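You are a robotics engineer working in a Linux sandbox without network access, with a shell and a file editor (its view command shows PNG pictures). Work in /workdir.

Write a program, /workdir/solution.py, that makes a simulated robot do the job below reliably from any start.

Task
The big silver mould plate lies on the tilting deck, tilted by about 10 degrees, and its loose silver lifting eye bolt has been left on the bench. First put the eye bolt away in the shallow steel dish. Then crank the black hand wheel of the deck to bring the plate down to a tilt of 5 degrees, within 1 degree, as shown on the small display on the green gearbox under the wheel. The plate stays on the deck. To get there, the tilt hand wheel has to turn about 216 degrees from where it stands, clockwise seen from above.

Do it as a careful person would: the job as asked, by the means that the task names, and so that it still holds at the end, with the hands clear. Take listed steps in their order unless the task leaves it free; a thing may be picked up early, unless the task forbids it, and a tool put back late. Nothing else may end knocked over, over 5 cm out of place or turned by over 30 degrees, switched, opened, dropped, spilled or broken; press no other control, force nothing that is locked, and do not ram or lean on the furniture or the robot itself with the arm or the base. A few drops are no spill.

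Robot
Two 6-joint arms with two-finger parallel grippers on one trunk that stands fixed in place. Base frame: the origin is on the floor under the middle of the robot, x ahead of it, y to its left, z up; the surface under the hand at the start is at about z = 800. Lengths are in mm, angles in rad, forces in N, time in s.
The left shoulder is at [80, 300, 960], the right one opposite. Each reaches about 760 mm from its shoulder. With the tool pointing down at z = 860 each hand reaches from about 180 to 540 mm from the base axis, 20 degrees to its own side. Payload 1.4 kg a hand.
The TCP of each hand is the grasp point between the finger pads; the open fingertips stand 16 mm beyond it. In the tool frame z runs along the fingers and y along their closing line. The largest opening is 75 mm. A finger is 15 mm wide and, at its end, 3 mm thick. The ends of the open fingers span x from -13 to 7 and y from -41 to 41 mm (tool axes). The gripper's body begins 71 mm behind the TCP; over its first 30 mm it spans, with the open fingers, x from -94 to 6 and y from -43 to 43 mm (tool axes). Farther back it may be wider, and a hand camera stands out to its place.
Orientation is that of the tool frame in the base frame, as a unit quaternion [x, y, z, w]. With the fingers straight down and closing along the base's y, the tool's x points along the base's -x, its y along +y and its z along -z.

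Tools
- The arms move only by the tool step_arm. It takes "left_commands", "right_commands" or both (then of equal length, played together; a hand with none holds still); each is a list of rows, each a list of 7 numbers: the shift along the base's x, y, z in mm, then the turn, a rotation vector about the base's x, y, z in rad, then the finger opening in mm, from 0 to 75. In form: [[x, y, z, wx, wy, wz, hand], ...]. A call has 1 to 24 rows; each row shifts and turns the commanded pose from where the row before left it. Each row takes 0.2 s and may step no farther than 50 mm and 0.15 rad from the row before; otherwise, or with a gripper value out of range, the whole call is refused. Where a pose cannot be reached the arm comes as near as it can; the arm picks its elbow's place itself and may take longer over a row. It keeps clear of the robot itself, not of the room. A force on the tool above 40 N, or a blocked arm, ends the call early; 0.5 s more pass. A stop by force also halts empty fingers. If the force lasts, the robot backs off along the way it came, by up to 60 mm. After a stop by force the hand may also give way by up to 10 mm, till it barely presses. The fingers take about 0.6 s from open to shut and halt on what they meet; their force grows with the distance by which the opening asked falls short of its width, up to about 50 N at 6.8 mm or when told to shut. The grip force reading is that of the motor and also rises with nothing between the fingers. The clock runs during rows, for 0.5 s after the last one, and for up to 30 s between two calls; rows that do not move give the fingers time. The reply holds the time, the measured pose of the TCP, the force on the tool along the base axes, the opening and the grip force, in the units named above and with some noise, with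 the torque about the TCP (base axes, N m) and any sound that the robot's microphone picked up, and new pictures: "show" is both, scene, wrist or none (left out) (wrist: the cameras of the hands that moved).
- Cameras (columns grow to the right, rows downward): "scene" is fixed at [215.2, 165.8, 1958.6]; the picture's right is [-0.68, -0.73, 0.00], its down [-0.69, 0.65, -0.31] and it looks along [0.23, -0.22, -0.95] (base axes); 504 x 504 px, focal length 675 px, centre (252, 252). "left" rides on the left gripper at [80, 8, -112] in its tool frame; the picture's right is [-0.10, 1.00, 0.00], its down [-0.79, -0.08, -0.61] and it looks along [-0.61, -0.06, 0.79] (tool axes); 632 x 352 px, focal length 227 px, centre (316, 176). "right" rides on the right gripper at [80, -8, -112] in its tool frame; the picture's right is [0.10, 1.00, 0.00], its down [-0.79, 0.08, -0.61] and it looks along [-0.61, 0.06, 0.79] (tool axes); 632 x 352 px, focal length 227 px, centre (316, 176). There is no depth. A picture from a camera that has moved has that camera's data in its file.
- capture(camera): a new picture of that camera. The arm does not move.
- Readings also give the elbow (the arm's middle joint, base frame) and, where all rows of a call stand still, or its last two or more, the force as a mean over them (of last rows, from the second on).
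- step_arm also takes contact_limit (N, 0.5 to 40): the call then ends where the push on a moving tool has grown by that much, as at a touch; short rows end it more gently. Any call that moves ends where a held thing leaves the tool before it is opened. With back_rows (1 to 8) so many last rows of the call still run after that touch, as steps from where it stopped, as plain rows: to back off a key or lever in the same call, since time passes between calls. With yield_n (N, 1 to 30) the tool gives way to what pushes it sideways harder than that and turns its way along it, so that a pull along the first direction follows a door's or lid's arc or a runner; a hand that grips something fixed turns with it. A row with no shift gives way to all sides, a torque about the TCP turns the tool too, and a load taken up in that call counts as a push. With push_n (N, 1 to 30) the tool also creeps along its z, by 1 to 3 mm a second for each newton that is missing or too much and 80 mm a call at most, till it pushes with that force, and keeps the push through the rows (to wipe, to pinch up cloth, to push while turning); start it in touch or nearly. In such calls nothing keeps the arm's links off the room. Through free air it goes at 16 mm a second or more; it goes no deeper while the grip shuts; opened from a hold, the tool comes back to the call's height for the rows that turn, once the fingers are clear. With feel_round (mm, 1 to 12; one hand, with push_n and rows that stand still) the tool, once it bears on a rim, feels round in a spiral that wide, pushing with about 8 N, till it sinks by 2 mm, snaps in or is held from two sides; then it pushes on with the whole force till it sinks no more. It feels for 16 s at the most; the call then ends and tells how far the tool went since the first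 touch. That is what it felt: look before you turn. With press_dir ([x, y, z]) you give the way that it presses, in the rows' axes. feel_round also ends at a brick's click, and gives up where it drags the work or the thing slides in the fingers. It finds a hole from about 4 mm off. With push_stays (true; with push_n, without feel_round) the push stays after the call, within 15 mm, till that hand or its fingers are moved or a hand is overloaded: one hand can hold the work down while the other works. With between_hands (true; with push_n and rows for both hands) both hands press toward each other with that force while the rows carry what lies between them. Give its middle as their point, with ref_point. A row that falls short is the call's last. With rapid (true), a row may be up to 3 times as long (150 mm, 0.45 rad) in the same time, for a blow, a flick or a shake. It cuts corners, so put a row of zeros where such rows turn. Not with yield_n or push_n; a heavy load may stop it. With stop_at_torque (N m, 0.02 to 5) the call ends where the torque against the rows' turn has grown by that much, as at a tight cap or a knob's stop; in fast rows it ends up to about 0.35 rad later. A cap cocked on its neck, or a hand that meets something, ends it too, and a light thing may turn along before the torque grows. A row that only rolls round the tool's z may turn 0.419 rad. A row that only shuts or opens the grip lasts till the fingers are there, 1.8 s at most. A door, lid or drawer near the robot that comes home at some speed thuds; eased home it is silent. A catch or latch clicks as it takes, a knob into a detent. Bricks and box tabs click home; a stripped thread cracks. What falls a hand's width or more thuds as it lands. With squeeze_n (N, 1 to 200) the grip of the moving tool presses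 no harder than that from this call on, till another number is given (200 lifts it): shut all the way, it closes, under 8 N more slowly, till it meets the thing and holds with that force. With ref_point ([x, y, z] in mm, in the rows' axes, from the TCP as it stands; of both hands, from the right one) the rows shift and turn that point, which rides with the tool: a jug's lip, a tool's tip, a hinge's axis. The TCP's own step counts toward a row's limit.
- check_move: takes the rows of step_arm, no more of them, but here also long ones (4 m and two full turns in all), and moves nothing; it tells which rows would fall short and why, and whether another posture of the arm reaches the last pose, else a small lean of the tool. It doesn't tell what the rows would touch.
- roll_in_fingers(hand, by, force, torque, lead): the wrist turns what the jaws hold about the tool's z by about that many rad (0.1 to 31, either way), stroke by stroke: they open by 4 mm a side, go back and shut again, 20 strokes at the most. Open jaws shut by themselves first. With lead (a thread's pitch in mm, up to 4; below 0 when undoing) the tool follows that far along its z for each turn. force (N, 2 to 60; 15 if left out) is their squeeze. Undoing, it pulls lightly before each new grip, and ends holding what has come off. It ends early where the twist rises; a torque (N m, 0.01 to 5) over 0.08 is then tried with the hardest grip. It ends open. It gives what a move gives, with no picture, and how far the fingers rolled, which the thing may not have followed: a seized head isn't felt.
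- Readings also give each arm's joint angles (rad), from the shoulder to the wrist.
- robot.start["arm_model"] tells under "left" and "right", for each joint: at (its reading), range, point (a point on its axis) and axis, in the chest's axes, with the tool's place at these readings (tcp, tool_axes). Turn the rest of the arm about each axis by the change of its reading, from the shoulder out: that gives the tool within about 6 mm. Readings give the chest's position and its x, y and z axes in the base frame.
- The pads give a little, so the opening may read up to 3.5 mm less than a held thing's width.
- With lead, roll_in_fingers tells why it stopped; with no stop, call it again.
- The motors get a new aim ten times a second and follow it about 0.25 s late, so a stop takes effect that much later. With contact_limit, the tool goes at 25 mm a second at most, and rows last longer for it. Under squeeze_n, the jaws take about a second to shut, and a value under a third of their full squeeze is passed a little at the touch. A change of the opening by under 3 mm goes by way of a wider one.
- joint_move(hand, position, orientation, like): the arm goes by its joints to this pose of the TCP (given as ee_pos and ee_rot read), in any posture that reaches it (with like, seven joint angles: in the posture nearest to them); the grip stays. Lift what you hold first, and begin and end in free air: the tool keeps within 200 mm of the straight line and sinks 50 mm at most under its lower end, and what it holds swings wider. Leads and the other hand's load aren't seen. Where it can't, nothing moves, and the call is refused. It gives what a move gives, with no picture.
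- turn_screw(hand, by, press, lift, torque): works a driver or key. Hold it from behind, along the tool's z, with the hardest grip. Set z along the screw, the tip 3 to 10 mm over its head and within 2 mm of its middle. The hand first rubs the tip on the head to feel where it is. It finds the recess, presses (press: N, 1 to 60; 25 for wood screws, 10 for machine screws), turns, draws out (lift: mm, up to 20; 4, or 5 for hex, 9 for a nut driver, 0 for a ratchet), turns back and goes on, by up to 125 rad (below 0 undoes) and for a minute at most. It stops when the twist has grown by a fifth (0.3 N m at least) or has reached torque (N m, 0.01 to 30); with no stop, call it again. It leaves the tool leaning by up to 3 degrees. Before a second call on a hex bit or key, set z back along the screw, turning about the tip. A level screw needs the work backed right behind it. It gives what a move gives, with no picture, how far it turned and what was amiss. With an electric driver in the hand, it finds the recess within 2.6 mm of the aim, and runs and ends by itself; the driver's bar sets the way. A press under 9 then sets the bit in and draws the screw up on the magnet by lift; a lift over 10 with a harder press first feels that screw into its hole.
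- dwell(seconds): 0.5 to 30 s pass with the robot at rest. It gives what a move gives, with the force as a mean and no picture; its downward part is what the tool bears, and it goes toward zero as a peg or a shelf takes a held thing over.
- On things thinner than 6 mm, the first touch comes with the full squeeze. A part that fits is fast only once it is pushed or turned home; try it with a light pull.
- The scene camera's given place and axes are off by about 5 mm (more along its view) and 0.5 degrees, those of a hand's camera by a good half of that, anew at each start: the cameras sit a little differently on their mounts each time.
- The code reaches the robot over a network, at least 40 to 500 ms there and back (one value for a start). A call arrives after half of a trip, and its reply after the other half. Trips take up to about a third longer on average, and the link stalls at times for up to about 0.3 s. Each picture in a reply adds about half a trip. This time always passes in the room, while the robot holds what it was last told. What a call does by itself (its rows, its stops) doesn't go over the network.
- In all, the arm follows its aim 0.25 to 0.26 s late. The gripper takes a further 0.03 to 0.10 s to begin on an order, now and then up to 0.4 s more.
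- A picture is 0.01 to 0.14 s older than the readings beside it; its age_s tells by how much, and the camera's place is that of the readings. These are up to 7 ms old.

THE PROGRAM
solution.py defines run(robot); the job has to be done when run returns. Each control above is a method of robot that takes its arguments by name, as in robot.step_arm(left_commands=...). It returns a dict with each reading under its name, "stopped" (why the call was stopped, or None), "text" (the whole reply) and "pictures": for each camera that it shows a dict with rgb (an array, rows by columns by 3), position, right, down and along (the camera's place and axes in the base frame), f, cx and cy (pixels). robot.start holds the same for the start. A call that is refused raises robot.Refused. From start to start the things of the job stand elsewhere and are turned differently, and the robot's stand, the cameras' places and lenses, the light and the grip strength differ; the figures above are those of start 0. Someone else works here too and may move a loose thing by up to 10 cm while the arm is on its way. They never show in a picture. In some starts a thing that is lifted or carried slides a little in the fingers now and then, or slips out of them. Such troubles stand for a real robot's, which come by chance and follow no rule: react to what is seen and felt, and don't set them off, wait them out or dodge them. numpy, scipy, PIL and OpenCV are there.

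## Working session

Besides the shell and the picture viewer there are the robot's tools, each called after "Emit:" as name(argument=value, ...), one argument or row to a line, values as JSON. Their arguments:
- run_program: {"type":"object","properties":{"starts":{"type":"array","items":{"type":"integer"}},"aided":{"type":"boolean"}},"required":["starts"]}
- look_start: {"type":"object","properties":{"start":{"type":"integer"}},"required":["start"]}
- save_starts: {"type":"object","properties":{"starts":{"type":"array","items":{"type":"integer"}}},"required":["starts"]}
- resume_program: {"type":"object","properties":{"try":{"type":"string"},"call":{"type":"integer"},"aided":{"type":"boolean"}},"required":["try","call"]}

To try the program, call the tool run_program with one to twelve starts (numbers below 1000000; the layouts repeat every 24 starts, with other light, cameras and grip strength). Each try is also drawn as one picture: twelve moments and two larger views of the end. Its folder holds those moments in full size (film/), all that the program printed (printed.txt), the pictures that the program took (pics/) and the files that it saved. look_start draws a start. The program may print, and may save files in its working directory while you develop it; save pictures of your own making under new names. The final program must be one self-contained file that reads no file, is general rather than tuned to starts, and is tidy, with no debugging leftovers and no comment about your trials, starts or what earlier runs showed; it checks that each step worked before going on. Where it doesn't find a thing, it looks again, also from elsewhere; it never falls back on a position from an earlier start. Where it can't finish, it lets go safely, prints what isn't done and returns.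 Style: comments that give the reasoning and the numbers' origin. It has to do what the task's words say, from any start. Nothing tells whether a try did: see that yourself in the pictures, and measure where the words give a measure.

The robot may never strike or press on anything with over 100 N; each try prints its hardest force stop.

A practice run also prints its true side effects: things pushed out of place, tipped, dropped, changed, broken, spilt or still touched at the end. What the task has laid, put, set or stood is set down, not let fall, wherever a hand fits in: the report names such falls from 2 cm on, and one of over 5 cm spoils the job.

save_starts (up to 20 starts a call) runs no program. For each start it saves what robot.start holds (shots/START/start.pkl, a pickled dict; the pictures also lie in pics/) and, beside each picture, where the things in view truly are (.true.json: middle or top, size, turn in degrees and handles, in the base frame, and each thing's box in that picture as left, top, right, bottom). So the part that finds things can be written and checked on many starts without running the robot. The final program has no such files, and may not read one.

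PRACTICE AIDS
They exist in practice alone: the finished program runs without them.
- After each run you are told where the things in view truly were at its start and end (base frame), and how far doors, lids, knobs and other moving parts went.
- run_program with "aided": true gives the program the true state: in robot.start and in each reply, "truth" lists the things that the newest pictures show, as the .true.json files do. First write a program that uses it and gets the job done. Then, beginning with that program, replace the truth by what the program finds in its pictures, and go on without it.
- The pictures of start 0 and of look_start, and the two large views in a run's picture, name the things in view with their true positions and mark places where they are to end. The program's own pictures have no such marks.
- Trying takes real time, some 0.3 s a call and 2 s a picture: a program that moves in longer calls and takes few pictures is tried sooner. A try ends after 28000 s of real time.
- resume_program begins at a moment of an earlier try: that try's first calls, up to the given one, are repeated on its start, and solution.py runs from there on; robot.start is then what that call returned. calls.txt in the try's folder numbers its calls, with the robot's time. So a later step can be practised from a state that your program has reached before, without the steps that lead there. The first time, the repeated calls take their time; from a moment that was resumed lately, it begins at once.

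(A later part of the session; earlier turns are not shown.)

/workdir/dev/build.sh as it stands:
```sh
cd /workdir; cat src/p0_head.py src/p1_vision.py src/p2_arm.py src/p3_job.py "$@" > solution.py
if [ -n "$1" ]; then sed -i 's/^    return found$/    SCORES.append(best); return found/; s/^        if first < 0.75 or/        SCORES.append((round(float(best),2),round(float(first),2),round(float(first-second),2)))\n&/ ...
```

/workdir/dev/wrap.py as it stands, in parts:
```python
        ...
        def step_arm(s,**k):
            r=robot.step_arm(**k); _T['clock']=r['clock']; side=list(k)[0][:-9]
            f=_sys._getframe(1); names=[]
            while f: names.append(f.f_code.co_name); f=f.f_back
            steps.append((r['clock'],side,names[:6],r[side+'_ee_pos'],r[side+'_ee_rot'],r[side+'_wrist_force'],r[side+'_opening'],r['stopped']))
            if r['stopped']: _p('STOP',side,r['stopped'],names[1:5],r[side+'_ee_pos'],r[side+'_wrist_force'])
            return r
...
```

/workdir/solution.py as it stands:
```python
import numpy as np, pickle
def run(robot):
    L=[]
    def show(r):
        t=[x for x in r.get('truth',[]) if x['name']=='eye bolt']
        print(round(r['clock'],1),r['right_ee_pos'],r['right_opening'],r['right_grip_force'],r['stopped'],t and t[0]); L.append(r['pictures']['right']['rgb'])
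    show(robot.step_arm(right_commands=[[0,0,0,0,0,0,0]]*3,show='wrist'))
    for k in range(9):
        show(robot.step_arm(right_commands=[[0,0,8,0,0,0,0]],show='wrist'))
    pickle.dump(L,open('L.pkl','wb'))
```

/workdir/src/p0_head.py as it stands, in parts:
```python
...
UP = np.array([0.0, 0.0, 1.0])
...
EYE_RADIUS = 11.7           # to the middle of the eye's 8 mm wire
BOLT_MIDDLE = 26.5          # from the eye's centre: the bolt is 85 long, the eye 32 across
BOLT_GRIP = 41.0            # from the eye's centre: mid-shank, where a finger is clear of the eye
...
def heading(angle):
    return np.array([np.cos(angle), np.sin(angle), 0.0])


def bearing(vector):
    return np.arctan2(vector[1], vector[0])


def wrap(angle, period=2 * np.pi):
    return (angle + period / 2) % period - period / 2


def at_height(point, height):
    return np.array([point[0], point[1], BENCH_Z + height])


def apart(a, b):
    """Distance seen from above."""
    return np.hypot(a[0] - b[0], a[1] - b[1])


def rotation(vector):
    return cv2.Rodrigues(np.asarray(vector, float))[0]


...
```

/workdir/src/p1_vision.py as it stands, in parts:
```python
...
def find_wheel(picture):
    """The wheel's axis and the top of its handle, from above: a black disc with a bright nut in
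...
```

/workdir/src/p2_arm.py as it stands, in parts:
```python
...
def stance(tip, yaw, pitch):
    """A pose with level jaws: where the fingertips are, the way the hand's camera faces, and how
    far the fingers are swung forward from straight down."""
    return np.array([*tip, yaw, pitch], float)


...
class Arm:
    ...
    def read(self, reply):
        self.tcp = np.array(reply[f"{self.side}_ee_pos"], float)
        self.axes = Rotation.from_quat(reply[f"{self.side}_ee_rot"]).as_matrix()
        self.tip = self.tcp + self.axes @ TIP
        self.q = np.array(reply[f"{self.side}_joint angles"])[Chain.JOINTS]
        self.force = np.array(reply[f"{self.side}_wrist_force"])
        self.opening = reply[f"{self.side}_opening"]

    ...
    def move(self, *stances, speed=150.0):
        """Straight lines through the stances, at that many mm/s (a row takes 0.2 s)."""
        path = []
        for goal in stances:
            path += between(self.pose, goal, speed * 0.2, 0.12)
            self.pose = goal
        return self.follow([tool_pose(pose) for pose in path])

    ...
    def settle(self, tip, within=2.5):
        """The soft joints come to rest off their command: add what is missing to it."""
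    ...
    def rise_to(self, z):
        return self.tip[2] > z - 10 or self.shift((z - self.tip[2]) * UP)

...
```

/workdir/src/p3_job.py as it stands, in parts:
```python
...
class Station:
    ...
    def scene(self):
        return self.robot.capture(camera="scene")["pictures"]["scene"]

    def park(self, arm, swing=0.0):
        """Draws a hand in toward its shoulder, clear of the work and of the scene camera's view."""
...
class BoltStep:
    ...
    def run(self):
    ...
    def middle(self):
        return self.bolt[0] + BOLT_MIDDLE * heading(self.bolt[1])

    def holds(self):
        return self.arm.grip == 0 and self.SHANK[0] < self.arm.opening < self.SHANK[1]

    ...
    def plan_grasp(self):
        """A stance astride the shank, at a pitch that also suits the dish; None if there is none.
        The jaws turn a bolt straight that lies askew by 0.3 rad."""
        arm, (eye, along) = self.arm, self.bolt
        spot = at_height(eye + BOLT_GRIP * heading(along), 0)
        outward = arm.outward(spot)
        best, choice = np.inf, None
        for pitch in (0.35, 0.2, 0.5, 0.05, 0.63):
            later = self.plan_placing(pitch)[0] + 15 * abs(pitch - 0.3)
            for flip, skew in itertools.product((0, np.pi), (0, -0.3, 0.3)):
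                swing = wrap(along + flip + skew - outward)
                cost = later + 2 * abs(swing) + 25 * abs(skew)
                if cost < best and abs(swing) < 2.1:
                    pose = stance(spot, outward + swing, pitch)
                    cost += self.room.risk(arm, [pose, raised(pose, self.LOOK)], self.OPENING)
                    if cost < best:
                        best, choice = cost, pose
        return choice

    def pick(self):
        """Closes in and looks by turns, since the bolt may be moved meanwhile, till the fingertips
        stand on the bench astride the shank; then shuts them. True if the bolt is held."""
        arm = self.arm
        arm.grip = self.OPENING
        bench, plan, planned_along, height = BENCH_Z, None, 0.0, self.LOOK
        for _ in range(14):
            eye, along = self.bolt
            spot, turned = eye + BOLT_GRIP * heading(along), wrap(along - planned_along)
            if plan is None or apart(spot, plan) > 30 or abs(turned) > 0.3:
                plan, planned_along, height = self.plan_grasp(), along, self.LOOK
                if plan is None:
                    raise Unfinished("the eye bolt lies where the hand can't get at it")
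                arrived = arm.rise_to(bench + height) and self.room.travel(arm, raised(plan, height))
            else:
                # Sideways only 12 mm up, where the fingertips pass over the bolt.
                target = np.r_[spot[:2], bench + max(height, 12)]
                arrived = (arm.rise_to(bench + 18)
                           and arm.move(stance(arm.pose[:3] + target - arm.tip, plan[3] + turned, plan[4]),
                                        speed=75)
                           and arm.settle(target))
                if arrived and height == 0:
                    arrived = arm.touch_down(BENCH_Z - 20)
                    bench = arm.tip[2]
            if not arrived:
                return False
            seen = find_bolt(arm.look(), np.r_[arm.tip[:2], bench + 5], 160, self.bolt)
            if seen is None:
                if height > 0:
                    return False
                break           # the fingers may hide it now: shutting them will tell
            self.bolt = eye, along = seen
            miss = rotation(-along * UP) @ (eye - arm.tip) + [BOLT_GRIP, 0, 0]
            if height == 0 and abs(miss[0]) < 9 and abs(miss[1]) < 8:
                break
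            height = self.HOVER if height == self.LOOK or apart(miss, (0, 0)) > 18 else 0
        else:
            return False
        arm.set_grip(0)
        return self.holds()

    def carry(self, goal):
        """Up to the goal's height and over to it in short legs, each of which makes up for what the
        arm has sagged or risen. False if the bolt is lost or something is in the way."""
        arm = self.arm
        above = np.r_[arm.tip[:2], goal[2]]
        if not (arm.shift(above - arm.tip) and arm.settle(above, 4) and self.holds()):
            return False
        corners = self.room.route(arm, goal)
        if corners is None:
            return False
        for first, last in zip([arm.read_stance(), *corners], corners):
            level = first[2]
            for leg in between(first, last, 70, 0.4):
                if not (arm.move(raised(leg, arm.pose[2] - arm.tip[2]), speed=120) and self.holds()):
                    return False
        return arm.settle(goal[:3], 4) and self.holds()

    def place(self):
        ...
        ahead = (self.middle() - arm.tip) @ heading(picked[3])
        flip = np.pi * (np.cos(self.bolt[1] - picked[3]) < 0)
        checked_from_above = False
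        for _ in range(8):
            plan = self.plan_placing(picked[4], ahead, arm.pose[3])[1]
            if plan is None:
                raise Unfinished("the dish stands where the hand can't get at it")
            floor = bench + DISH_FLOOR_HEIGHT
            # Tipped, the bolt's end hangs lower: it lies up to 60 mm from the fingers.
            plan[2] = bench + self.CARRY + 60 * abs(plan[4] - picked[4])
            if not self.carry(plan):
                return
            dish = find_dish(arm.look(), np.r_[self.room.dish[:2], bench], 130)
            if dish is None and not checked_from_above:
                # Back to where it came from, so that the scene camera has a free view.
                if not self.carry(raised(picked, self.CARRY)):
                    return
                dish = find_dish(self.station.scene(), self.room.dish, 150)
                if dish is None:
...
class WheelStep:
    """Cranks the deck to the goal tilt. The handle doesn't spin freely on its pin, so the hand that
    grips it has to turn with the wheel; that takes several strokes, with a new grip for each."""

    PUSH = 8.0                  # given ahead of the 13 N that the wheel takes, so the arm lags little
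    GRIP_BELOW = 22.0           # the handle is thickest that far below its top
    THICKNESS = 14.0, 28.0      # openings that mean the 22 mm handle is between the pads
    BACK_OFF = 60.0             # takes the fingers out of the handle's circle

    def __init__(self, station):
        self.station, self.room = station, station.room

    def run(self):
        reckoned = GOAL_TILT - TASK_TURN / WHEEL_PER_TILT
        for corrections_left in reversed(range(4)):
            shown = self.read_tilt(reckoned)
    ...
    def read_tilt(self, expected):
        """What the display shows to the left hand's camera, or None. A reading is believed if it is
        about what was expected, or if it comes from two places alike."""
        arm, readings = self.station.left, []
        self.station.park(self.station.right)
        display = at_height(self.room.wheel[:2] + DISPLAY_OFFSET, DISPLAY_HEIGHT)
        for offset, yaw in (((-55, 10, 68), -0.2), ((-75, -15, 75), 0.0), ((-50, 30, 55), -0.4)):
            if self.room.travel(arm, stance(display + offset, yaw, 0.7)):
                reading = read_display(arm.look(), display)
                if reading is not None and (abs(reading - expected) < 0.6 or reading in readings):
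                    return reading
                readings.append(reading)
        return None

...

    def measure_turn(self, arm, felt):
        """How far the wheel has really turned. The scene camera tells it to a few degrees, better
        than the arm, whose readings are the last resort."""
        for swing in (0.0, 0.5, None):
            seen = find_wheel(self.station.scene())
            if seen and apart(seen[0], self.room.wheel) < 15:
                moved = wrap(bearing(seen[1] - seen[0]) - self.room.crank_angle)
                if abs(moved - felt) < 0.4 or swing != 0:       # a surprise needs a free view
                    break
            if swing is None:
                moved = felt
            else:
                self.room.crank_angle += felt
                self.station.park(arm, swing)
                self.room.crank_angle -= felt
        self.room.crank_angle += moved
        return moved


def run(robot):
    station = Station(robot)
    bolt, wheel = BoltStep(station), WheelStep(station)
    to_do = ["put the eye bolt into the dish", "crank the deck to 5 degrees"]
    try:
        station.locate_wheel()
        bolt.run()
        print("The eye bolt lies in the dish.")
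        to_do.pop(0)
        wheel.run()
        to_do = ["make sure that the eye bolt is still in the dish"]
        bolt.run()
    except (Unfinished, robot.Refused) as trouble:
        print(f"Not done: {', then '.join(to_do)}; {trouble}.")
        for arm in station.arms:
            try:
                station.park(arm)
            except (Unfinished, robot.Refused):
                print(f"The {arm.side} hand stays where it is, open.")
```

View /workdir/view/a.png

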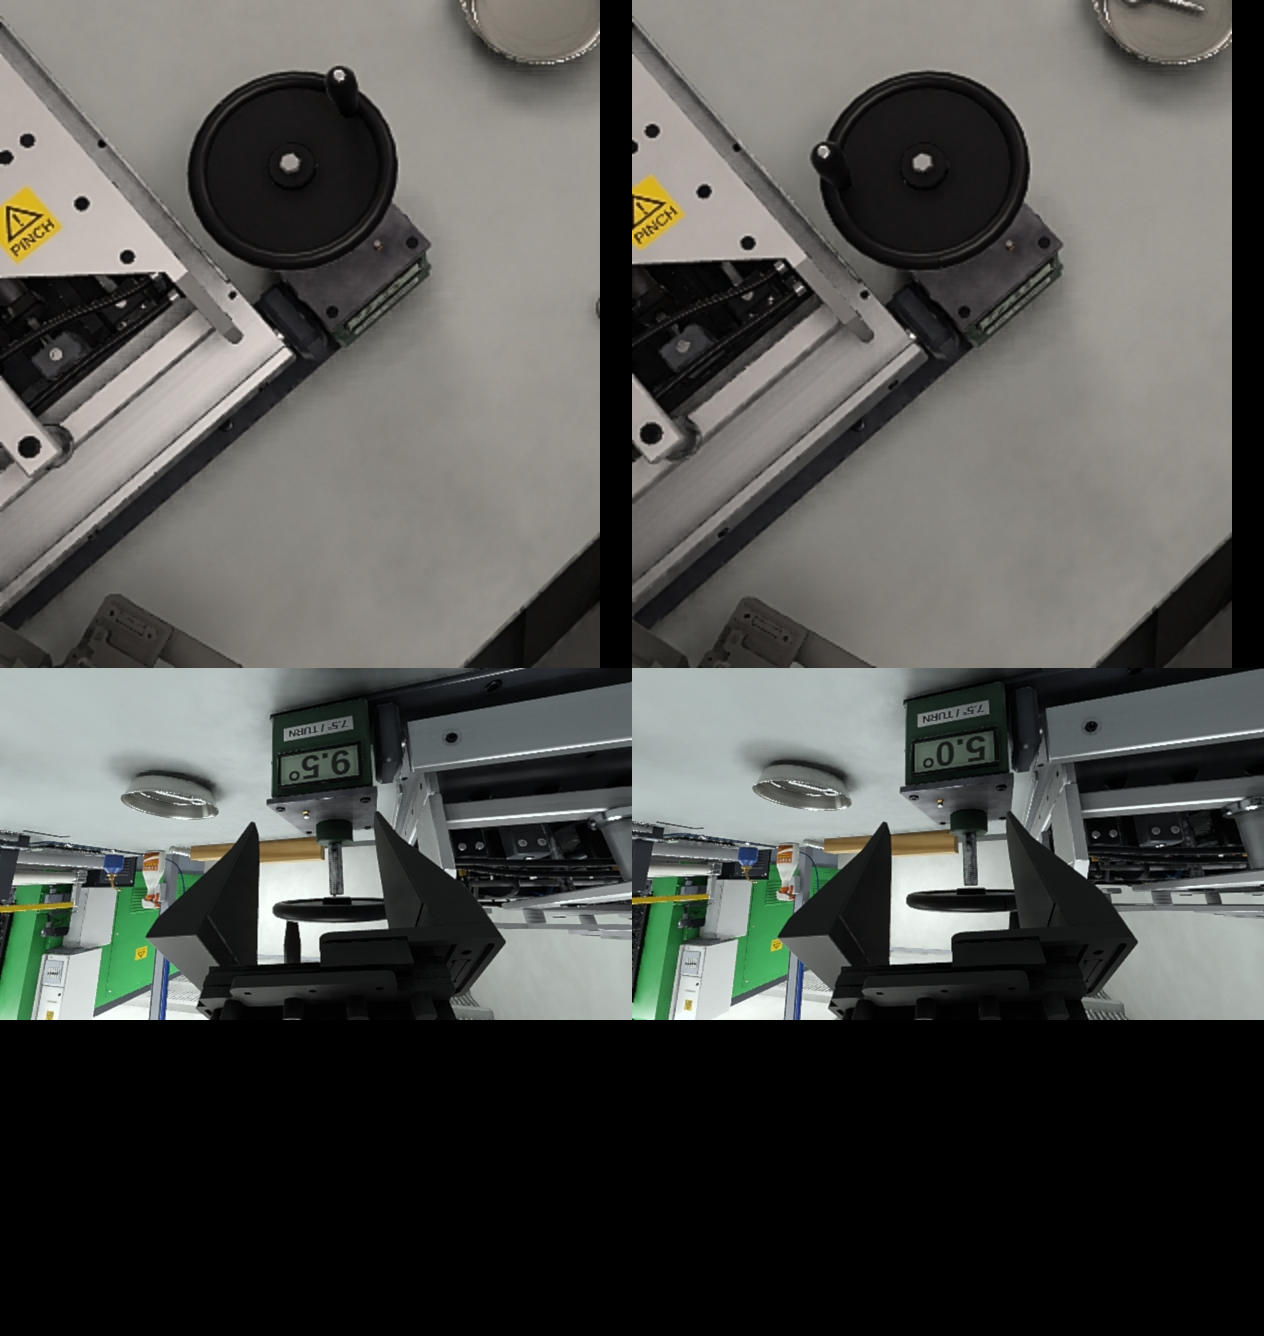

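```bash
cd /workdir && python - <<'E'
p=open('src/p3_job.py').read()
def rep(a,b):
    global p
    assert p.count(a)==1,(p.count(a),a)
    p=p.replace(a,b)
a=p.index('    def measure_turn'); b=p.index('def run(robot)')
p=p[:a]+'''    def measure_turn(self, arm, felt):
        """How far the wheel has really turned; the scene camera tells it to a few degrees. Unless it
        sees the handle about where the arm felt it, it looks again with the arm drawn back."""
        room = self.room
        before = room.crank_angle
        room.crank_angle += felt
        for swing in (None, 0.0, 0.5):
            if swing is not None:
                self.station.park(arm, swing)
            seen = find_wheel(self.station.scene())
            if seen and apart(seen[0], room.wheel) < 15:
                surprise = wrap(bearing(seen[1] - seen[0]) - room.crank_angle)
                if abs(surprise) < 0.4 or swing is not None:
                    room.crank_angle += surprise
                    break
        return room.crank_angle - before


'''+p[b:]
rep("            level = first[2]\n","")
rep("# takes the fingers out of the handle's circle","# takes the open fingers well clear of the handle")
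rep('''            # Tipped, the bolt's end hangs lower: it lies up to 60 mm from the fingers.
            plan[2] = bench + self.CARRY + 60 * abs(plan[4] - picked[4])
''','''            tipped = plan[4] - picked[4]        # one end of the bolt then hangs lower
            plan[2] = bench + self.CARRY + BOLT_LENGTH / 2 * abs(tipped) - ahead * tipped
''')
rep('''                if reading is not None and (abs(reading - expected) < 0.6 or reading in readings):
''','''                if reading is not None and abs(reading - expected) < (3 if reading in readings else 0.6):
''')
rep('''A reading is believed if it is
        about what was expected, or if it comes from two places alike."""''','''A reading that isn't close to
        the expected one has to come from two places alike, and even then be plausible."""''')
# grip spot
rep('''    def holds(self):''','''    def grip_spot(self, yaw):
        """Where the fingertips go. Swung forward, they reach lowest with their rear corners, so they
        stand a third of their width ahead of the place to be gripped."""
        return self.bolt[0] + BOLT_GRIP * heading(self.bolt[1]) + 5 * heading(yaw)

    def holds(self):''')
rep('''        arm, (eye, along) = self.arm, self.bolt
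        spot = at_height(eye + BOLT_GRIP * heading(along), 0)
        outward = arm.outward(spot)
''','''        arm, along = self.arm, self.bolt[1]
        outward = arm.outward(self.middle())
''')
rep("pose = stance(spot, outward + swing, pitch)","pose = stance(at_height(self.grip_spot(outward + swing), 0), outward + swing, pitch)")
rep('''            eye, along = self.bolt
            spot, turned = eye + BOLT_GRIP * heading(along), wrap(along - planned_along)
            if plan is None or apart(spot, plan) > 30 or abs(turned) > 0.3:
                plan, planned_along, height = self.plan_grasp(), along, self.LOOK
''','''            turned = wrap(self.bolt[1] - planned_along)
            if plan is None or apart(self.grip_spot(plan[3]), plan) > 30 or abs(turned) > 0.3:
                plan, planned_along, height = self.plan_grasp(), self.bolt[1], self.LOOK
''')
rep('''                target = np.r_[spot[:2], bench + max(height, 12)]
                arrived = (arm.rise_to(bench + 18)
                           and arm.move(stance(arm.pose[:3] + target - arm.tip, plan[3] + turned, plan[4]),
                                        speed=75)
                           and arm.settle(target))
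''','''                yaw = plan[3] + turned
                target = np.r_[self.grip_spot(yaw)[:2], bench + max(height, 12)]
                arrived = (arm.rise_to(bench + 18)
                           and arm.move(stance(arm.pose[:3] + target - arm.tip, yaw, plan[4]), speed=75)
                           and arm.settle(target))
''')
rep('''            self.bolt = eye, along = seen
            miss = rotation(-along * UP) @ (eye - arm.tip) + [BOLT_GRIP, 0, 0]
''','''            self.bolt = seen
            miss = rotation(-seen[1] * UP) @ (self.grip_spot(arm.pose[3]) - arm.tip)
''')
open('src/p3_job.py','w').write(p)
p=open('src/p0_head.py').read()
rep("BOLT_MIDDLE = 26.5          # from the eye's centre: the bolt is 85 long, the eye 32 across","BOLT_LENGTH = 85.0\nBOLT_MIDDLE = 26.5          # from the centre of the eye, which is 32 across")
open('src/p0_head.py','w').write(p)
E
sh dev/build.sh dev/wrap.py && python -c "import solution" && rm -f trace.txt
cat > dev/sum.py <<'E'
import sys,glob,re
for d in sorted(glob.glob(sys.argv[1])):
    L=open(d+'/trace.txt').read().splitlines()
    def sc(k): return [float(re.search(r'score \(([\d.]+)',l).group(1)) for l in L if k in l]
    def mn(k): s=sc(k); return f'{min(s):.2f}/{len(s)}' if s else '-'
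    st=[re.search(r'stroke (\S+) \((\S+)',l).groups() for l in L if ' stroke ' in l]
    print(d[5:],'bolt scene',mn('find_bolt scene'),'hand',mn('find_bolt hand'),'dish scene',mn('find_dish scene'),'hand',mn('find_dish hand'),'handle',mn('find_handle'),'touch',sum('touch_down' in l for l in L),
      'strokes',''.join(l.split('(')[1][0] for l in L if 'plan_stroke' in l),[l.split()[-1] for l in L if 'measure_turn' in l],'read',[l.split()[3] for l in L if 'read_display' in l])
    for l in L:
        if 'STOP' in l or ' None' in l or ' False' in l: print('      ',l[:200])
E
```

```text
(no output)
```

Emit:
run_program(
  starts=[1,2,3,4,5,7,8,9,10,11],
  aided=true,
)

```text
start 1: the program ran to its end; ended at 137 s after 84 calls; force stops 0; side effects: none; picture: runs/021_start1/film.png
truly, at the start (base frame, mm): eye bolt middle [459.0, -53.0, 804.0], turned 143.0 degrees; steel parts dish middle [564.0, -268.0, 821.0], turned -161.0 degrees; tilt hand wheel middle [596.0, 55.0, 1021.0], turned to 455.7 degrees (shut 0.0, open 2160.0)
truly, at the end (base frame, mm): eye bolt middle [577.0, -273.0, 818.0], turned 163.0 degrees; steel parts dish middle [564.0, -268.0, 821.0], turned -161.0 degrees; tilt hand wheel middle [600.0, 74.0, 1021.0], turned to 239.3 degrees (shut 0.0, open 2160.0)
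truly, parts that move: tilt hand wheel turns from 0 (shut) to 2160 (open) degrees: 455.7 at the start, 239.3 to 455.7 on the way, 239.3 at the end
The eye bolt lies in the dish.
The display shows 5.0 degrees.

start 2: the program ran to its end; ended at 131 s after 109 calls; force stops 0; side effects: none; picture: runs/021_start2/film.png
truly, at the start (base frame, mm): eye bolt middle [326.0, -104.0, 804.0], turned 1.0 degrees; steel parts dish middle [556.0, -65.0, 821.0], turned 79.0 degrees; tilt hand wheel middle [596.0, 55.0, 1021.0], turned to 455.7 degrees (shut 0.0, open 2160.0)
truly, at the end (base frame, mm): eye bolt middle [576.0, -72.0, 818.0], turned 18.0 degrees; steel parts dish middle [556.0, -65.0, 821.0], turned 79.0 degrees; tilt hand wheel middle [599.0, 74.0, 1021.0], turned to 244.0 degrees (shut 0.0, open 2160.0)
truly, parts that move: tilt hand wheel turns from 0 (shut) to 2160 (open) degrees: 455.7 at the start, 244 to 455.7 on the way, 244 at the end
The eye bolt lies in the dish.
The display shows 5.1 degrees.

start 3: the program ran to its end; ended at 254 s after 152 calls; force stops 0; side effects: none; picture: runs/021_start3/film.png
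truly, at the start (base frame, mm): eye bolt middle [273.0, 19.0, 804.0], turned 146.0 degrees; steel parts dish middle [573.0, -127.0, 821.0], turned 78.0 degrees; tilt hand wheel middle [546.0, 105.0, 1021.0], turned to 455.7 degrees (shut 0.0, open 2160.0)
truly, at the end (base frame, mm): eye bolt middle [578.0, -119.0, 818.0], turned 70.0 degrees; steel parts dish middle [573.0, -127.0, 821.0], turned 78.0 degrees; tilt hand wheel middle [550.0, 124.0, 1021.0], turned to 240.0 degrees (shut 0.0, open 2160.0)
truly, parts that move: tilt hand wheel turns from 0 (shut) to 2160 (open) degrees: 455.7 at the start, 240 to 455.7 on the way, 240 at the end
The right arm stopped in row 1 (right hand): the held thing left the tool; the commanded pose is now the measured one
The right arm stopped in row 1 (right hand): the held thing left the tool; the commanded pose is now the measured one
The right arm stopped in row 1 (right hand): the held thing left the tool; the commanded pose is now the measured one
The eye bolt lies in the dish.
The display shows 5.0 degrees.

start 4: the program ran to its end; ended at 143 s after 108 calls; force stops 0; side effects: none; picture: runs/021_start4/film.png
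truly, at the start (base frame, mm): eye bolt middle [329.0, -8.0, 804.0], turned 30.0 degrees; steel parts dish middle [396.0, -162.0, 821.0], turned -86.0 degrees; tilt hand wheel middle [546.0, 55.0, 1021.0], turned to 455.7 degrees (shut 0.0, open 2160.0); tilting deck middle [769.0, 530.0, 889.0], turned to 9.5 degrees (shut 0.0, open 45.0)
truly, at the end (base frame, mm): eye bolt middle [413.0, -154.0, 818.0], turned 18.0 degrees; steel parts dish middle [396.0, -162.0, 821.0], turned -86.0 degrees; tilt hand wheel middle [551.0, 73.0, 1021.0], turned to 235.9 degrees (shut 0.0, open 2160.0)
truly, parts that move: tilt hand wheel turns from 0 (shut) to 2160 (open) degrees: 455.7 at the start, 235.9 to 455.7 on the way, 235.9 at the end; tilting deck turns from 0 (shut) to 45 (open) degrees: 9.5 at the start, 9.5 to 9.5 on the way, 9.5 at the end
The eye bolt lies in the dish.
The display shows 4.9 degrees.

start 5: the program ran to its end; ended at 135 s after 108 calls; force stops 0; side effects: none; picture: runs/021_start5/film.png
truly, at the start (base frame, mm): eye bolt middle [266.0, 21.0, 804.0], turned -127.0 degrees; steel parts dish middle [438.0, -22.0, 821.0], turned -13.0 degrees; tilt hand wheel middle [546.0, 105.0, 1021.0], turned to 455.7 degrees (shut 0.0, open 2160.0)
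truly, at the end (base frame, mm): eye bolt middle [442.0, -23.0, 818.0], turned -98.0 degrees; steel parts dish middle [438.0, -22.0, 821.0], turned -13.0 degrees; tilt hand wheel middle [550.0, 124.0, 1021.0], turned to 240.9 degrees (shut 0.0, open 2160.0)
truly, parts that move: tilt hand wheel turns from 0 (shut) to 2160 (open) degrees: 455.7 at the start, 240.9 to 455.7 on the way, 240.9 at the end
The eye bolt lies in the dish.
The display shows 5.0 degrees.

start 7: the program ran to its end; ended at 126 s after 85 calls; force stops 0; side effects: none; picture: runs/021_start7/film.png
truly, at the start (base frame, mm): eye bolt middle [354.0, -32.0, 804.0], turned -74.0 degrees; steel parts dish middle [534.0, -201.0, 821.0], turned 120.0 degrees; tilt hand wheel middle [596.0, 55.0, 1021.0], turned to 455.7 degrees (shut 0.0, open 2160.0)
truly, at the end (base frame, mm): eye bolt middle [544.0, -194.0, 818.0], turned -99.0 degrees; steel parts dish middle [534.0, -201.0, 821.0], turned 120.0 degrees; tilt hand wheel middle [600.0, 74.0, 1021.0], turned to 239.3 degrees (shut 0.0, open 2160.0)
truly, parts that move: tilt hand wheel turns from 0 (shut) to 2160 (open) degrees: 455.7 at the start, 239.3 to 455.7 on the way, 239.3 at the end
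The eye bolt lies in the dish.
The display shows 5.0 degrees.

start 8: the program ran to its end; ended at 121 s after 80 calls; force stops 0; side effects: eye bolt was let fall 4 cm into its place; picture: runs/021_start8/film.png
truly, at the start (base frame, mm): eye bolt middle [346.0, -24.0, 804.0], turned 90.0 degrees; steel parts dish middle [556.0, -80.0, 821.0], turned 129.0 degrees; tilt hand wheel middle [596.0, 55.0, 1021.0], turned to 455.7 degrees (shut 0.0, open 2160.0)
truly, at the end (base frame, mm): eye bolt middle [527.0, -64.0, 818.0], turned 49.0 degrees; steel parts dish middle [556.0, -80.0, 821.0], turned 129.0 degrees; tilt hand wheel middle [600.0, 74.0, 1021.0], turned to 240.6 degrees (shut 0.0, open 2160.0)
truly, parts that move: tilt hand wheel turns from 0 (shut) to 2160 (open) degrees: 455.7 at the start, 240.6 to 455.7 on the way, 240.6 at the end
The right arm stopped in row 3 (right hand): the held thing left the tool; the commanded pose is now the measured one
The eye bolt lies in the dish.
The display shows 5.0 degrees.

start 9: the program ran to its end; ended at 178 s after 129 calls; force stops 0; side effects: none; picture: runs/021_start9/film.png
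truly, at the start (base frame, mm): eye bolt middle [283.0, -70.0, 804.0], turned -164.0 degrees; steel parts dish middle [563.0, -183.0, 821.0], turned -171.0 degrees; tilt hand wheel middle [596.0, 55.0, 1021.0], turned to 455.7 degrees (shut 0.0, open 2160.0)
truly, at the end (base frame, mm): eye bolt middle [572.0, -187.0, 818.0], turned -170.0 degrees; steel parts dish middle [563.0, -183.0, 821.0], turned -171.0 degrees; tilt hand wheel middle [600.0, 74.0, 1021.0], turned to 242.6 degrees (shut 0.0, open 2160.0)
truly, parts that move: tilt hand wheel turns from 0 (shut) to 2160 (open) degrees: 455.7 at the start, 242.6 to 455.7 on the way, 242.6 at the end
The eye bolt lies in the dish.
The display shows 5.1 degrees.

start 10: the program ran to its end; ended at 137 s after 96 calls; force stops 0; side effects: none; picture: runs/021_start10/film.png
truly, at the start (base frame, mm): eye bolt middle [282.0, -114.0, 804.0], turned -162.0 degrees; steel parts dish middle [458.0, -195.0, 821.0], turned -76.0 degrees; tilt hand wheel middle [546.0, 5.0, 1021.0], turned to 455.7 degrees (shut 0.0, open 2160.0); tilting deck middle [769.0, 480.0, 889.0], turned to 9.5 degrees (shut 0.0, open 45.0); mould plate middle [775.0, 484.0, 993.0], turned -90.0 degrees
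truly, at the end (base frame, mm): eye bolt middle [472.0, -192.0, 818.0], turned -168.0 degrees; steel parts dish middle [458.0, -195.0, 821.0], turned -76.0 degrees; tilt hand wheel middle [550.0, 24.0, 1021.0], turned to 239.4 degrees (shut 0.0, open 2160.0)
truly, parts that move: tilt hand wheel turns from 0 (shut) to 2160 (open) degrees: 455.7 at the start, 239.4 to 455.7 on the way, 239.4 at the end; tilting deck turns from 0 (shut) to 45 (open) degrees: 9.5 at the start, 9.5 to 9.5 on the way, 9.5 at the end
The eye bolt lies in the dish.
The display shows 5.0 degrees.

start 11: the program ran to its end; ended at 152 s after 95 calls; force stops 0; side effects: none; picture: runs/021_start11/film.png
truly, at the start (base frame, mm): eye bolt middle [329.0, -96.0, 804.0], turned 26.0 degrees; steel parts dish middle [486.0, -135.0, 821.0], turned -70.0 degrees; tilt hand wheel middle [596.0, 55.0, 1021.0], turned to 455.7 degrees (shut 0.0, open 2160.0)
truly, at the end (base frame, mm): eye bolt middle [494.0, -129.0, 818.0], turned 22.0 degrees; steel parts dish middle [486.0, -135.0, 821.0], turned -70.0 degrees; tilt hand wheel middle [600.0, 74.0, 1021.0], turned to 238.9 degrees (shut 0.0, open 2160.0)
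truly, parts that move: tilt hand wheel turns from 0 (shut) to 2160 (open) degrees: 455.7 at the start, 238.9 to 455.7 on the way, 238.9 at the end
The eye bolt lies in the dish.
The display shows 5.0 degrees.
```

```bash
cd /workdir && python dev/sum.py 'runs/021_*'; tail -2 runs/021_start10/calls.txt; cat src/p0_head.py src/p1_vision.py src/p2_arm.py > solution.py; cat >> solution.py <<'E'
def run(robot):
    import pickle
    st=pickle.load(open('/workdir/shots/10/start.pkl','rb')) if 'arm_model' not in robot.start else robot.start
    r=robot.step_arm(left_commands=[[10,-8,0,0,0,-0.03,75]]*8)
    r=robot.step_arm(left_commands=[[-5,0,25,0,0,0.05,75]]*8,show='both')
    for t in r['truth']: print(t)
E
```

```text
021_start1 bolt scene 0.77/3 hand 0.82/3 dish scene 0.58/3 hand 0.56/1 handle 0.93/6 touch 2 strokes lll ['-1.39', '-1.18', '-1.17'] read ['9.50', '5.00']
021_start10 bolt scene 0.76/3 hand 0.76/4 dish scene 0.50/3 hand 0.45/2 handle 0.96/6 touch 3 strokes llr ['-1.44', '-1.04', '-1.28'] read ['9.50', '5.00']
        124.6     find_wheel scene None score () true (239.40)
021_start11 bolt scene 0.81/3 hand 0.92/3 dish scene 0.58/3 hand 0.36/2 handle 0.93/6 touch 2 strokes lll ['-1.43', '-1.17', '-1.14'] read ['9.50', '5.00']
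021_start2 bolt scene 0.73/3 hand 0.77/4 dish scene 0.54/3 hand 0.36/3 handle 0.93/6 touch 4 strokes lll ['-1.44', '-1.12', '-1.14'] read ['9.50', '5.10']
021_start3 bolt scene 0.79/6 hand 0.78/12 dish scene 0.57/6 hand 0.34/1 handle 0.95/6 touch 5 strokes lll ['-1.44', '-1.16', '-1.12'] read ['9.50', '5.00']
         27.7 STOP right stopped in row 1 (right hand): the held thing left the tool; the commanded pose is now the measured one ['move', 'shift', 'settle', 'carry'] [261.7, 6.4, 871.5] [0.7, 0.6, -0.1]
         27.7 carry False ([ 579.  -111.5  870.     1.1    0.5] [255.8  10.7 857.1] 0.00)
         64.2 STOP right stopped in row 1 (right hand): the held thing left the tool; the commanded pose is now the measured one ['move', 'shift', 'settle', 'carry'] [250.8, 5.1, 871.5] [-0.8, 0.2, -0.1]
         64.2 carry False ([ 578.5 -112.5  869.8    1.1    0.5] [245.1   9.6 857.1] 0.10)
         95.6 STOP right stopped in row 1 (right hand): the held thing left the tool; the commanded pose is now the measured one ['move', 'shift', 'settle', 'carry'] [246.8, 10.6, 872.4] [0.3, 1.3, 1.4]
         95.6 carry False ([ 579.2 -111.   870.8    1.1    0.5] [242.3  16.3 858. ] 0.00)
021_start4 bolt scene 0.73/3 hand 0.92/3 dish scene 0.57/3 hand 0.41/1 handle 0.95/8 touch 2 strokes llll ['-1.41', '-1.02', '-1.19', '-0.15'] read ['9.50', '4.90']
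021_start5 bolt scene 0.82/3 hand 0.52/8 dish scene 0.58/3 hand 0.39/2 handle 0.94/6 touch 3 strokes lll ['-1.44', '-1.13', '-1.17'] read ['9.50', '5.00']
021_start7 bolt scene 0.71/3 hand 0.71/3 dish scene 0.56/3 hand 0.51/1 handle 0.92/6 touch 2 strokes lll ['-1.38', '-1.15', '-1.21'] read ['9.50', '5.00']
021_start8 bolt scene 0.65/3 hand 0.75/4 dish scene 0.57/3 hand - handle 0.94/6 touch 2 strokes lll ['-1.44', '-1.17', '-1.11'] read ['9.50', '5.00']
         38.8 STOP right stopped in row 3 (right hand): the held thing left the tool; the commanded pose is now the measured one ['move', 'carry', 'f', 'place'] [540.6, -72.7, 875.1] [6.7, 2.7, -0.2]
         38.8 carry False ([588.2 -78.3 864.7   0.4   0.5] [548.5 -67.2 862.2] 0.10)
021_start9 bolt scene 0.61/4 hand 0.70/8 dish scene 0.56/4 hand 0.45/2 handle 0.94/6 touch 5 strokes lll ['-1.50', '-1.14', '-1.06'] read ['9.50', '5.10']
         32.4 carry False ([ 566.4 -188.8  864.8    0.2    0.4] [327.4 -82.2 868.3] 0.00)
95 137.0 s step_arm
96 137.1 s capture
```

Emit:
resume_program(
  try="021_start10",
  call=96,
  aided=true,
)

```text
start 10: the program ran to its end; ended at 141 s after 2 calls; force stops 0; side effects: none; picture: runs/022_start10/film.png
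truly, at the start (base frame, mm): eye bolt middle [282.0, -114.0, 804.0], turned -162.0 degrees; steel parts dish middle [458.0, -195.0, 821.0], turned -76.0 degrees; tilt hand wheel middle [546.0, 5.0, 1021.0], turned to 455.7 degrees (shut 0.0, open 2160.0); tilting deck middle [769.0, 480.0, 889.0], turned to 9.5 degrees (shut 0.0, open 45.0); mould plate middle [775.0, 484.0, 993.0], turned -90.0 degrees
truly, at the end (base frame, mm): eye bolt middle [472.0, -192.0, 818.0], turned -168.0 degrees; steel parts dish middle [458.0, -195.0, 821.0], turned -76.0 degrees; tilt hand wheel middle [550.0, 24.0, 1021.0], turned to 239.4 degrees (shut 0.0, open 2160.0)
truly, parts that move: tilt hand wheel turns from 0 (shut) to 2160 (open) degrees: 455.7 at the start, 239.4 to 455.7 on the way, 239.4 at the end; tilting deck turns from 0 (shut) to 45 (open) degrees: 9.5 at the start, 5 to 9.5 on the way, 5 at the end
{'name': 'eye bolt', 'centre': [472.0, -192.0, 818.0], 'size': [85.0, 32.0, 8.0], 'yaw': -168.0, 'tilt': 0, 'foot_top_z': [814.0, 822.0]}
{'name': 'steel parts dish', 'centre': [458.0, -195.0, 821.0], 'size': [150.0, 146.0, 42.0], 'yaw': -76.0, 'tilt': 0, 'foot_top_z': [800.0, 842.0]}
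{'name': 'tilt hand wheel', 'centre': [550.0, 24.0, 1021.0], 'handles': [[576.0, 67.0, 1057.0]], 'moves': 'turns', 'axis': [0.0, 0.0, 1.0], 'pivot': [545.0, 15.0, 1002.0], 'now': 239.4, 'shut_open': [0.0, 2160.0]}
```

```bash
cd /workdir && sh dev/build.sh dev/wrap.py; sed -n 1,22p runs/021_start5/trace.txt | cut -c1-170; echo; sed -n 3,20p runs/021_start2/trace.txt | cut -c1-170; echo; sed -n 3,34p runs/021_start9/trace.txt | cut -c1-170; echo; sed -n 3,16p runs/021_start8/trace.txt | cut -c1-170
```

```text
   3.2     find_wheel scene ([ 541.  105. 1028.] [ 547.    45.5 1087. ]) score () true (455.70)
   3.2     find_dish scene [439.5 -34.  800. ] score (0.59) true ((438.00 -22.00 821.00))
   3.2     find_bolt scene ([278.  29. 805.] 4.08) score (0.82) true ((266.00 21.00 804.00) -127.00)
   3.2 plan_grasp [256.8  -0.1 800.    0.9   0.5] 
   7.7     find_bolt hand ([285.8  75.4 805. ] 4.12) score (0.52) true ((266.00 21.00 804.00) -127.00)
   7.7 plan_grasp [265.7  45.5 800.    1.    0.5] 
   9.1     find_bolt hand ([282.4  68.1 805. ] 4.08) score (0.79) true ((266.00 21.00 804.00) -127.00)
  11.3     find_bolt hand ([313.1 -12.7 805. ] 4.75) score (0.52) true ((314.00 -57.00 804.00) -82.00)
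  11.3 plan_grasp [314.3 -48.7 800.    1.6   0.5] 
  14.7     find_bolt hand ([308.3  -5.8 805. ] 4.85) score (0.80) true ((314.00 -57.00 804.00) -82.00)
  16.9     find_bolt hand ([304.2  -3.7 805. ] 4.85) score (0.62) true ((314.00 -57.00 804.00) -82.00)
  21.0 touch_down True ([309.4 -38.  808.6] [-0.1 -1.   4.8])
  21.0     find_bolt hand ([308.4 -20.  813.6] 4.82) score (0.57) true ((314.00 -57.00 804.00) -82.00)
  24.9     find_bolt hand ([309.2 -18.4 813.6] 4.85) score (0.76) true ((314.00 -57.00 804.00) -82.00)
  31.4 touch_down True ([314.4 -54.1 808.2] [ 0.2 -0.2  5.2])
  31.4     find_bolt hand ([309.4 -20.1 813.2] 4.85) score (0.58) true ((314.00 -57.00 804.00) -82.00)
  33.1 pick True (6.30 [315.1 -53.7 808.3])
  37.6 carry True ([438.3 -41.5 863.3   1.4   0.5] [435.9 -40.2 864. ] 6.30)
  37.6     find_dish hand [438.  -14.5 800. ] score (0.39) true ((438.00 -22.00 821.00))
  39.6 carry True ([437.1 -22.  863.3   1.4   0.5] [436.3 -23.2 862.8] 6.30)
  39.6     find_dish hand [436.5 -10.  800. ] score (0.45) true ((438.00 -22.00 821.00))
  51.9 touch_down True ([439.6 -21.2 822.9] [-0.7  0.1  3.5])

   3.2     find_bolt scene ([ 307. -112.  805.] 0.03) score (0.73) true ((326.00 -104.00 804.00) 1.00)
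   3.2 plan_grasp [ 353.  -110.4  800.     0.     0.6] 
   7.4     find_bolt hand ([ 297.  -118.4  805. ] 0.14) score (0.83) true ((326.00 -104.00 804.00) 1.00)
   9.5     find_bolt hand ([ 296.1 -114.1  805. ] 0.10) score (0.91) true ((326.00 -104.00 804.00) 1.00)
  13.6 touch_down True ([ 342.2 -108.8  804.7] [-1.8 -0.7  6.9])
  13.6     find_bolt hand ([ 287.2 -114.8  809.7] 0.10) score (0.79) true ((326.00 -104.00 804.00) 1.00)
  22.4 touch_down True ([ 334.8 -108.1  804.9] [-1.7 -0.8  7. ])
  22.4     find_bolt hand ([ 286.8 -114.1  809.9] 0.10) score (0.77) true ((326.00 -104.00 804.00) 1.00)
  24.1 pick True (6.10 [ 336.2 -108.2  804. ])
  30.9 carry True ([590.4 -71.7 859.    0.4   0.6] [588.1 -71.  860.5] 6.40)
  30.9     find_dish hand [564.  -74.5 800. ] score (0.37) true ((556.00 -65.00 821.00))
  34.5 carry True ([582.5 -74.6 859.    0.4   0.6] [583.  -73.8 860.5] 6.40)
  34.5     find_dish hand [568.5 -71.5 800. ] score (0.37) true ((556.00 -65.00 821.00))
  38.0 touch_down True ([581.4 -75.2 856.9] [-2.3 -0.6 -2.5])
  39.6 carry True ([582.5 -74.6 859.    0.4   0.6] [580.4 -75.1 861.2] 6.40)
  39.6     find_dish hand [567.  -71.5 800. ] score (0.36) true ((556.00 -65.00 821.00))
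  54.0 touch_down True ([588.2 -72.4 821.3] [-2.  -1.2  2.1])
  60.3     find_dish scene [571.5 -71.5 800. ] score (0.54) true ((556.00 -65.00 821.00))

   3.4     find_bolt scene ([315. -61. 805.] 3.39) score (0.61) true ((283.00 -70.00 804.00) -164.00)
   3.4 plan_grasp [280.1 -69.7 800.    0.2   0.3] 
   8.4     find_bolt hand ([318.9 -40.4 805. ] 3.49) score (0.80) true ((283.00 -70.00 804.00) -164.00)
  11.3     find_bolt hand ([318.3 -39.7 805. ] 3.46) score (0.70) true ((283.00 -70.00 804.00) -164.00)
  16.5 touch_down True ([283.2 -49.6 809.6] [-0.5 -2.   4.8])
  16.5     find_bolt hand ([303.2 -45.6 814.6] 3.46) score (0.79) true ((283.00 -70.00 804.00) -164.00)
  26.5 touch_down True ([269.7 -54.  809.7] [1.2 0.5 6.4])
  26.5     find_bolt hand ([304.7 -44.  814.7] 3.46) score (0.78) true ((283.00 -70.00 804.00) -164.00)
  28.5 pick True (6.30 [270.5 -51.3 809.8])
  32.4 carry False ([ 566.4 -188.8  864.8    0.2    0.4] [327.4 -82.2 868.3] 0.00)
  37.6     find_dish scene [ 574.5 -187.   800. ] score (0.56) true ((563.00 -183.00 821.00))
  37.6     find_bolt scene ([334. -98. 805.] 3.46) score (0.69) true ((303.00 -107.00 804.00) -161.00)
  37.6 plan_grasp [ 299.8 -109.1  800.     0.3    0.3] 
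  41.9     find_bolt hand ([339.8 -78.9 805. ] 3.53) score (0.87) true ((303.00 -107.00 804.00) -161.00)
  44.9     find_bolt hand ([339.2 -77.4 805. ] 3.53) score (0.75) true ((303.00 -107.00 804.00) -161.00)
  49.1 touch_down True ([306.6 -90.9 809. ] [-1.4 -1.8  4.6])
  49.1     find_bolt hand ([324.6 -83.9 814. ] 3.53) score (0.80) true ((303.00 -107.00 804.00) -161.00)
  59.1 touch_down True ([291.  -96.3 808.9] [-2.3 -1.   7.2])
  59.1     find_bolt hand ([326.  -82.3 813.9] 3.53) score (0.80) true ((303.00 -107.00 804.00) -161.00)
  61.1 pick True (6.20 [291.6 -97.  808.9])
  70.6 carry True ([ 563.8 -189.3  863.9    0.2    0.4] [ 563.6 -189.2  866.4] 6.20)
  70.6     find_dish hand [ 568.5 -181.   800. ] score (0.47) true ((563.00 -183.00 821.00))
  74.1 carry True ([ 557.9 -183.5  863.9    0.2    0.4] [ 557.7 -183.4  864.4] 6.20)
  74.1     find_dish hand [ 568.5 -178.   800. ] score (0.45) true ((563.00 -183.00 821.00))
  90.8 touch_down True ([ 563.  -181.   822.2] [ 1.2 -0.1  3.2])
  97.0     find_dish scene [ 574.5 -188.5  800. ] score (0.57) true ((563.00 -183.00 821.00))
  97.0     find_bolt scene ([ 612. -187.  805.] 3.28) score (0.95) true ((572.00 -187.00 818.00) -170.00)
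 101.3     read_display hand 9.50 score ((0.81 0.93 0.20) (0.81 0.94 0.16)) true (455.70)
 101.3 plan_stroke (left [ 627.4    9.7 1058.8    0.3    1.3] -1.45) 
 105.7     find_handle hand [ 612.6   11.5 1077.3] score (0.96) true 
 110.4     find_handle hand [ 612.6   11.5 1075.9] score (0.94) true 
 115.5 take_handle [ 612.6   11.5 1075.9] 20.50

   3.4     find_bolt scene ([357. -47. 805.] 1.61) score (0.65) true ((346.00 -24.00 804.00) 90.00)
   3.4 plan_grasp [355.4  -1.  800.    1.6   0.5] 
   9.1     find_bolt hand ([338.5 -39.4 805. ] 1.57) score (0.85) true ((346.00 -24.00 804.00) 90.00)
  11.7     find_bolt hand ([338.1 -41.9 805. ] 1.54) score (0.75) true ((346.00 -24.00 804.00) 90.00)
  16.5 touch_down True ([339.5   6.1 810.1] [-1.4 -1.1  3.2])
  16.5     find_bolt hand ([339.5 -51.9 815.1] 1.57) score (0.85) true ((346.00 -24.00 804.00) 90.00)
  28.5 touch_down True ([342.3  -6.1 809.7] [ 0.1 -0.5  4.6])
  28.5     find_bolt hand ([341.3 -53.1 814.7] 1.54) score (0.84) true ((346.00 -24.00 804.00) 90.00)
  30.6 pick True (6.00 [340.6  -4.3 809.7])
  38.8 STOP right stopped in row 3 (right hand): the held thing left the tool; the commanded pose is now the measured one ['move', 'carry', 'f', 'place'] [540.6, -72.7, 8
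  38.8 carry False ([588.2 -78.3 864.7   0.4   0.5] [548.5 -67.2 862.2] 0.10)
  44.9     find_dish scene [570.  -77.5 800. ] score (0.57) true ((556.00 -80.00 821.00))
  44.9     find_bolt scene ([523. -80. 805.] 0.87) score (0.85) true ((527.00 -64.00 818.00) 49.00)
  48.9     read_display hand 9.50 score ((0.84 0.91 0.19) (0.84 0.94 0.15)) true (455.70)
```

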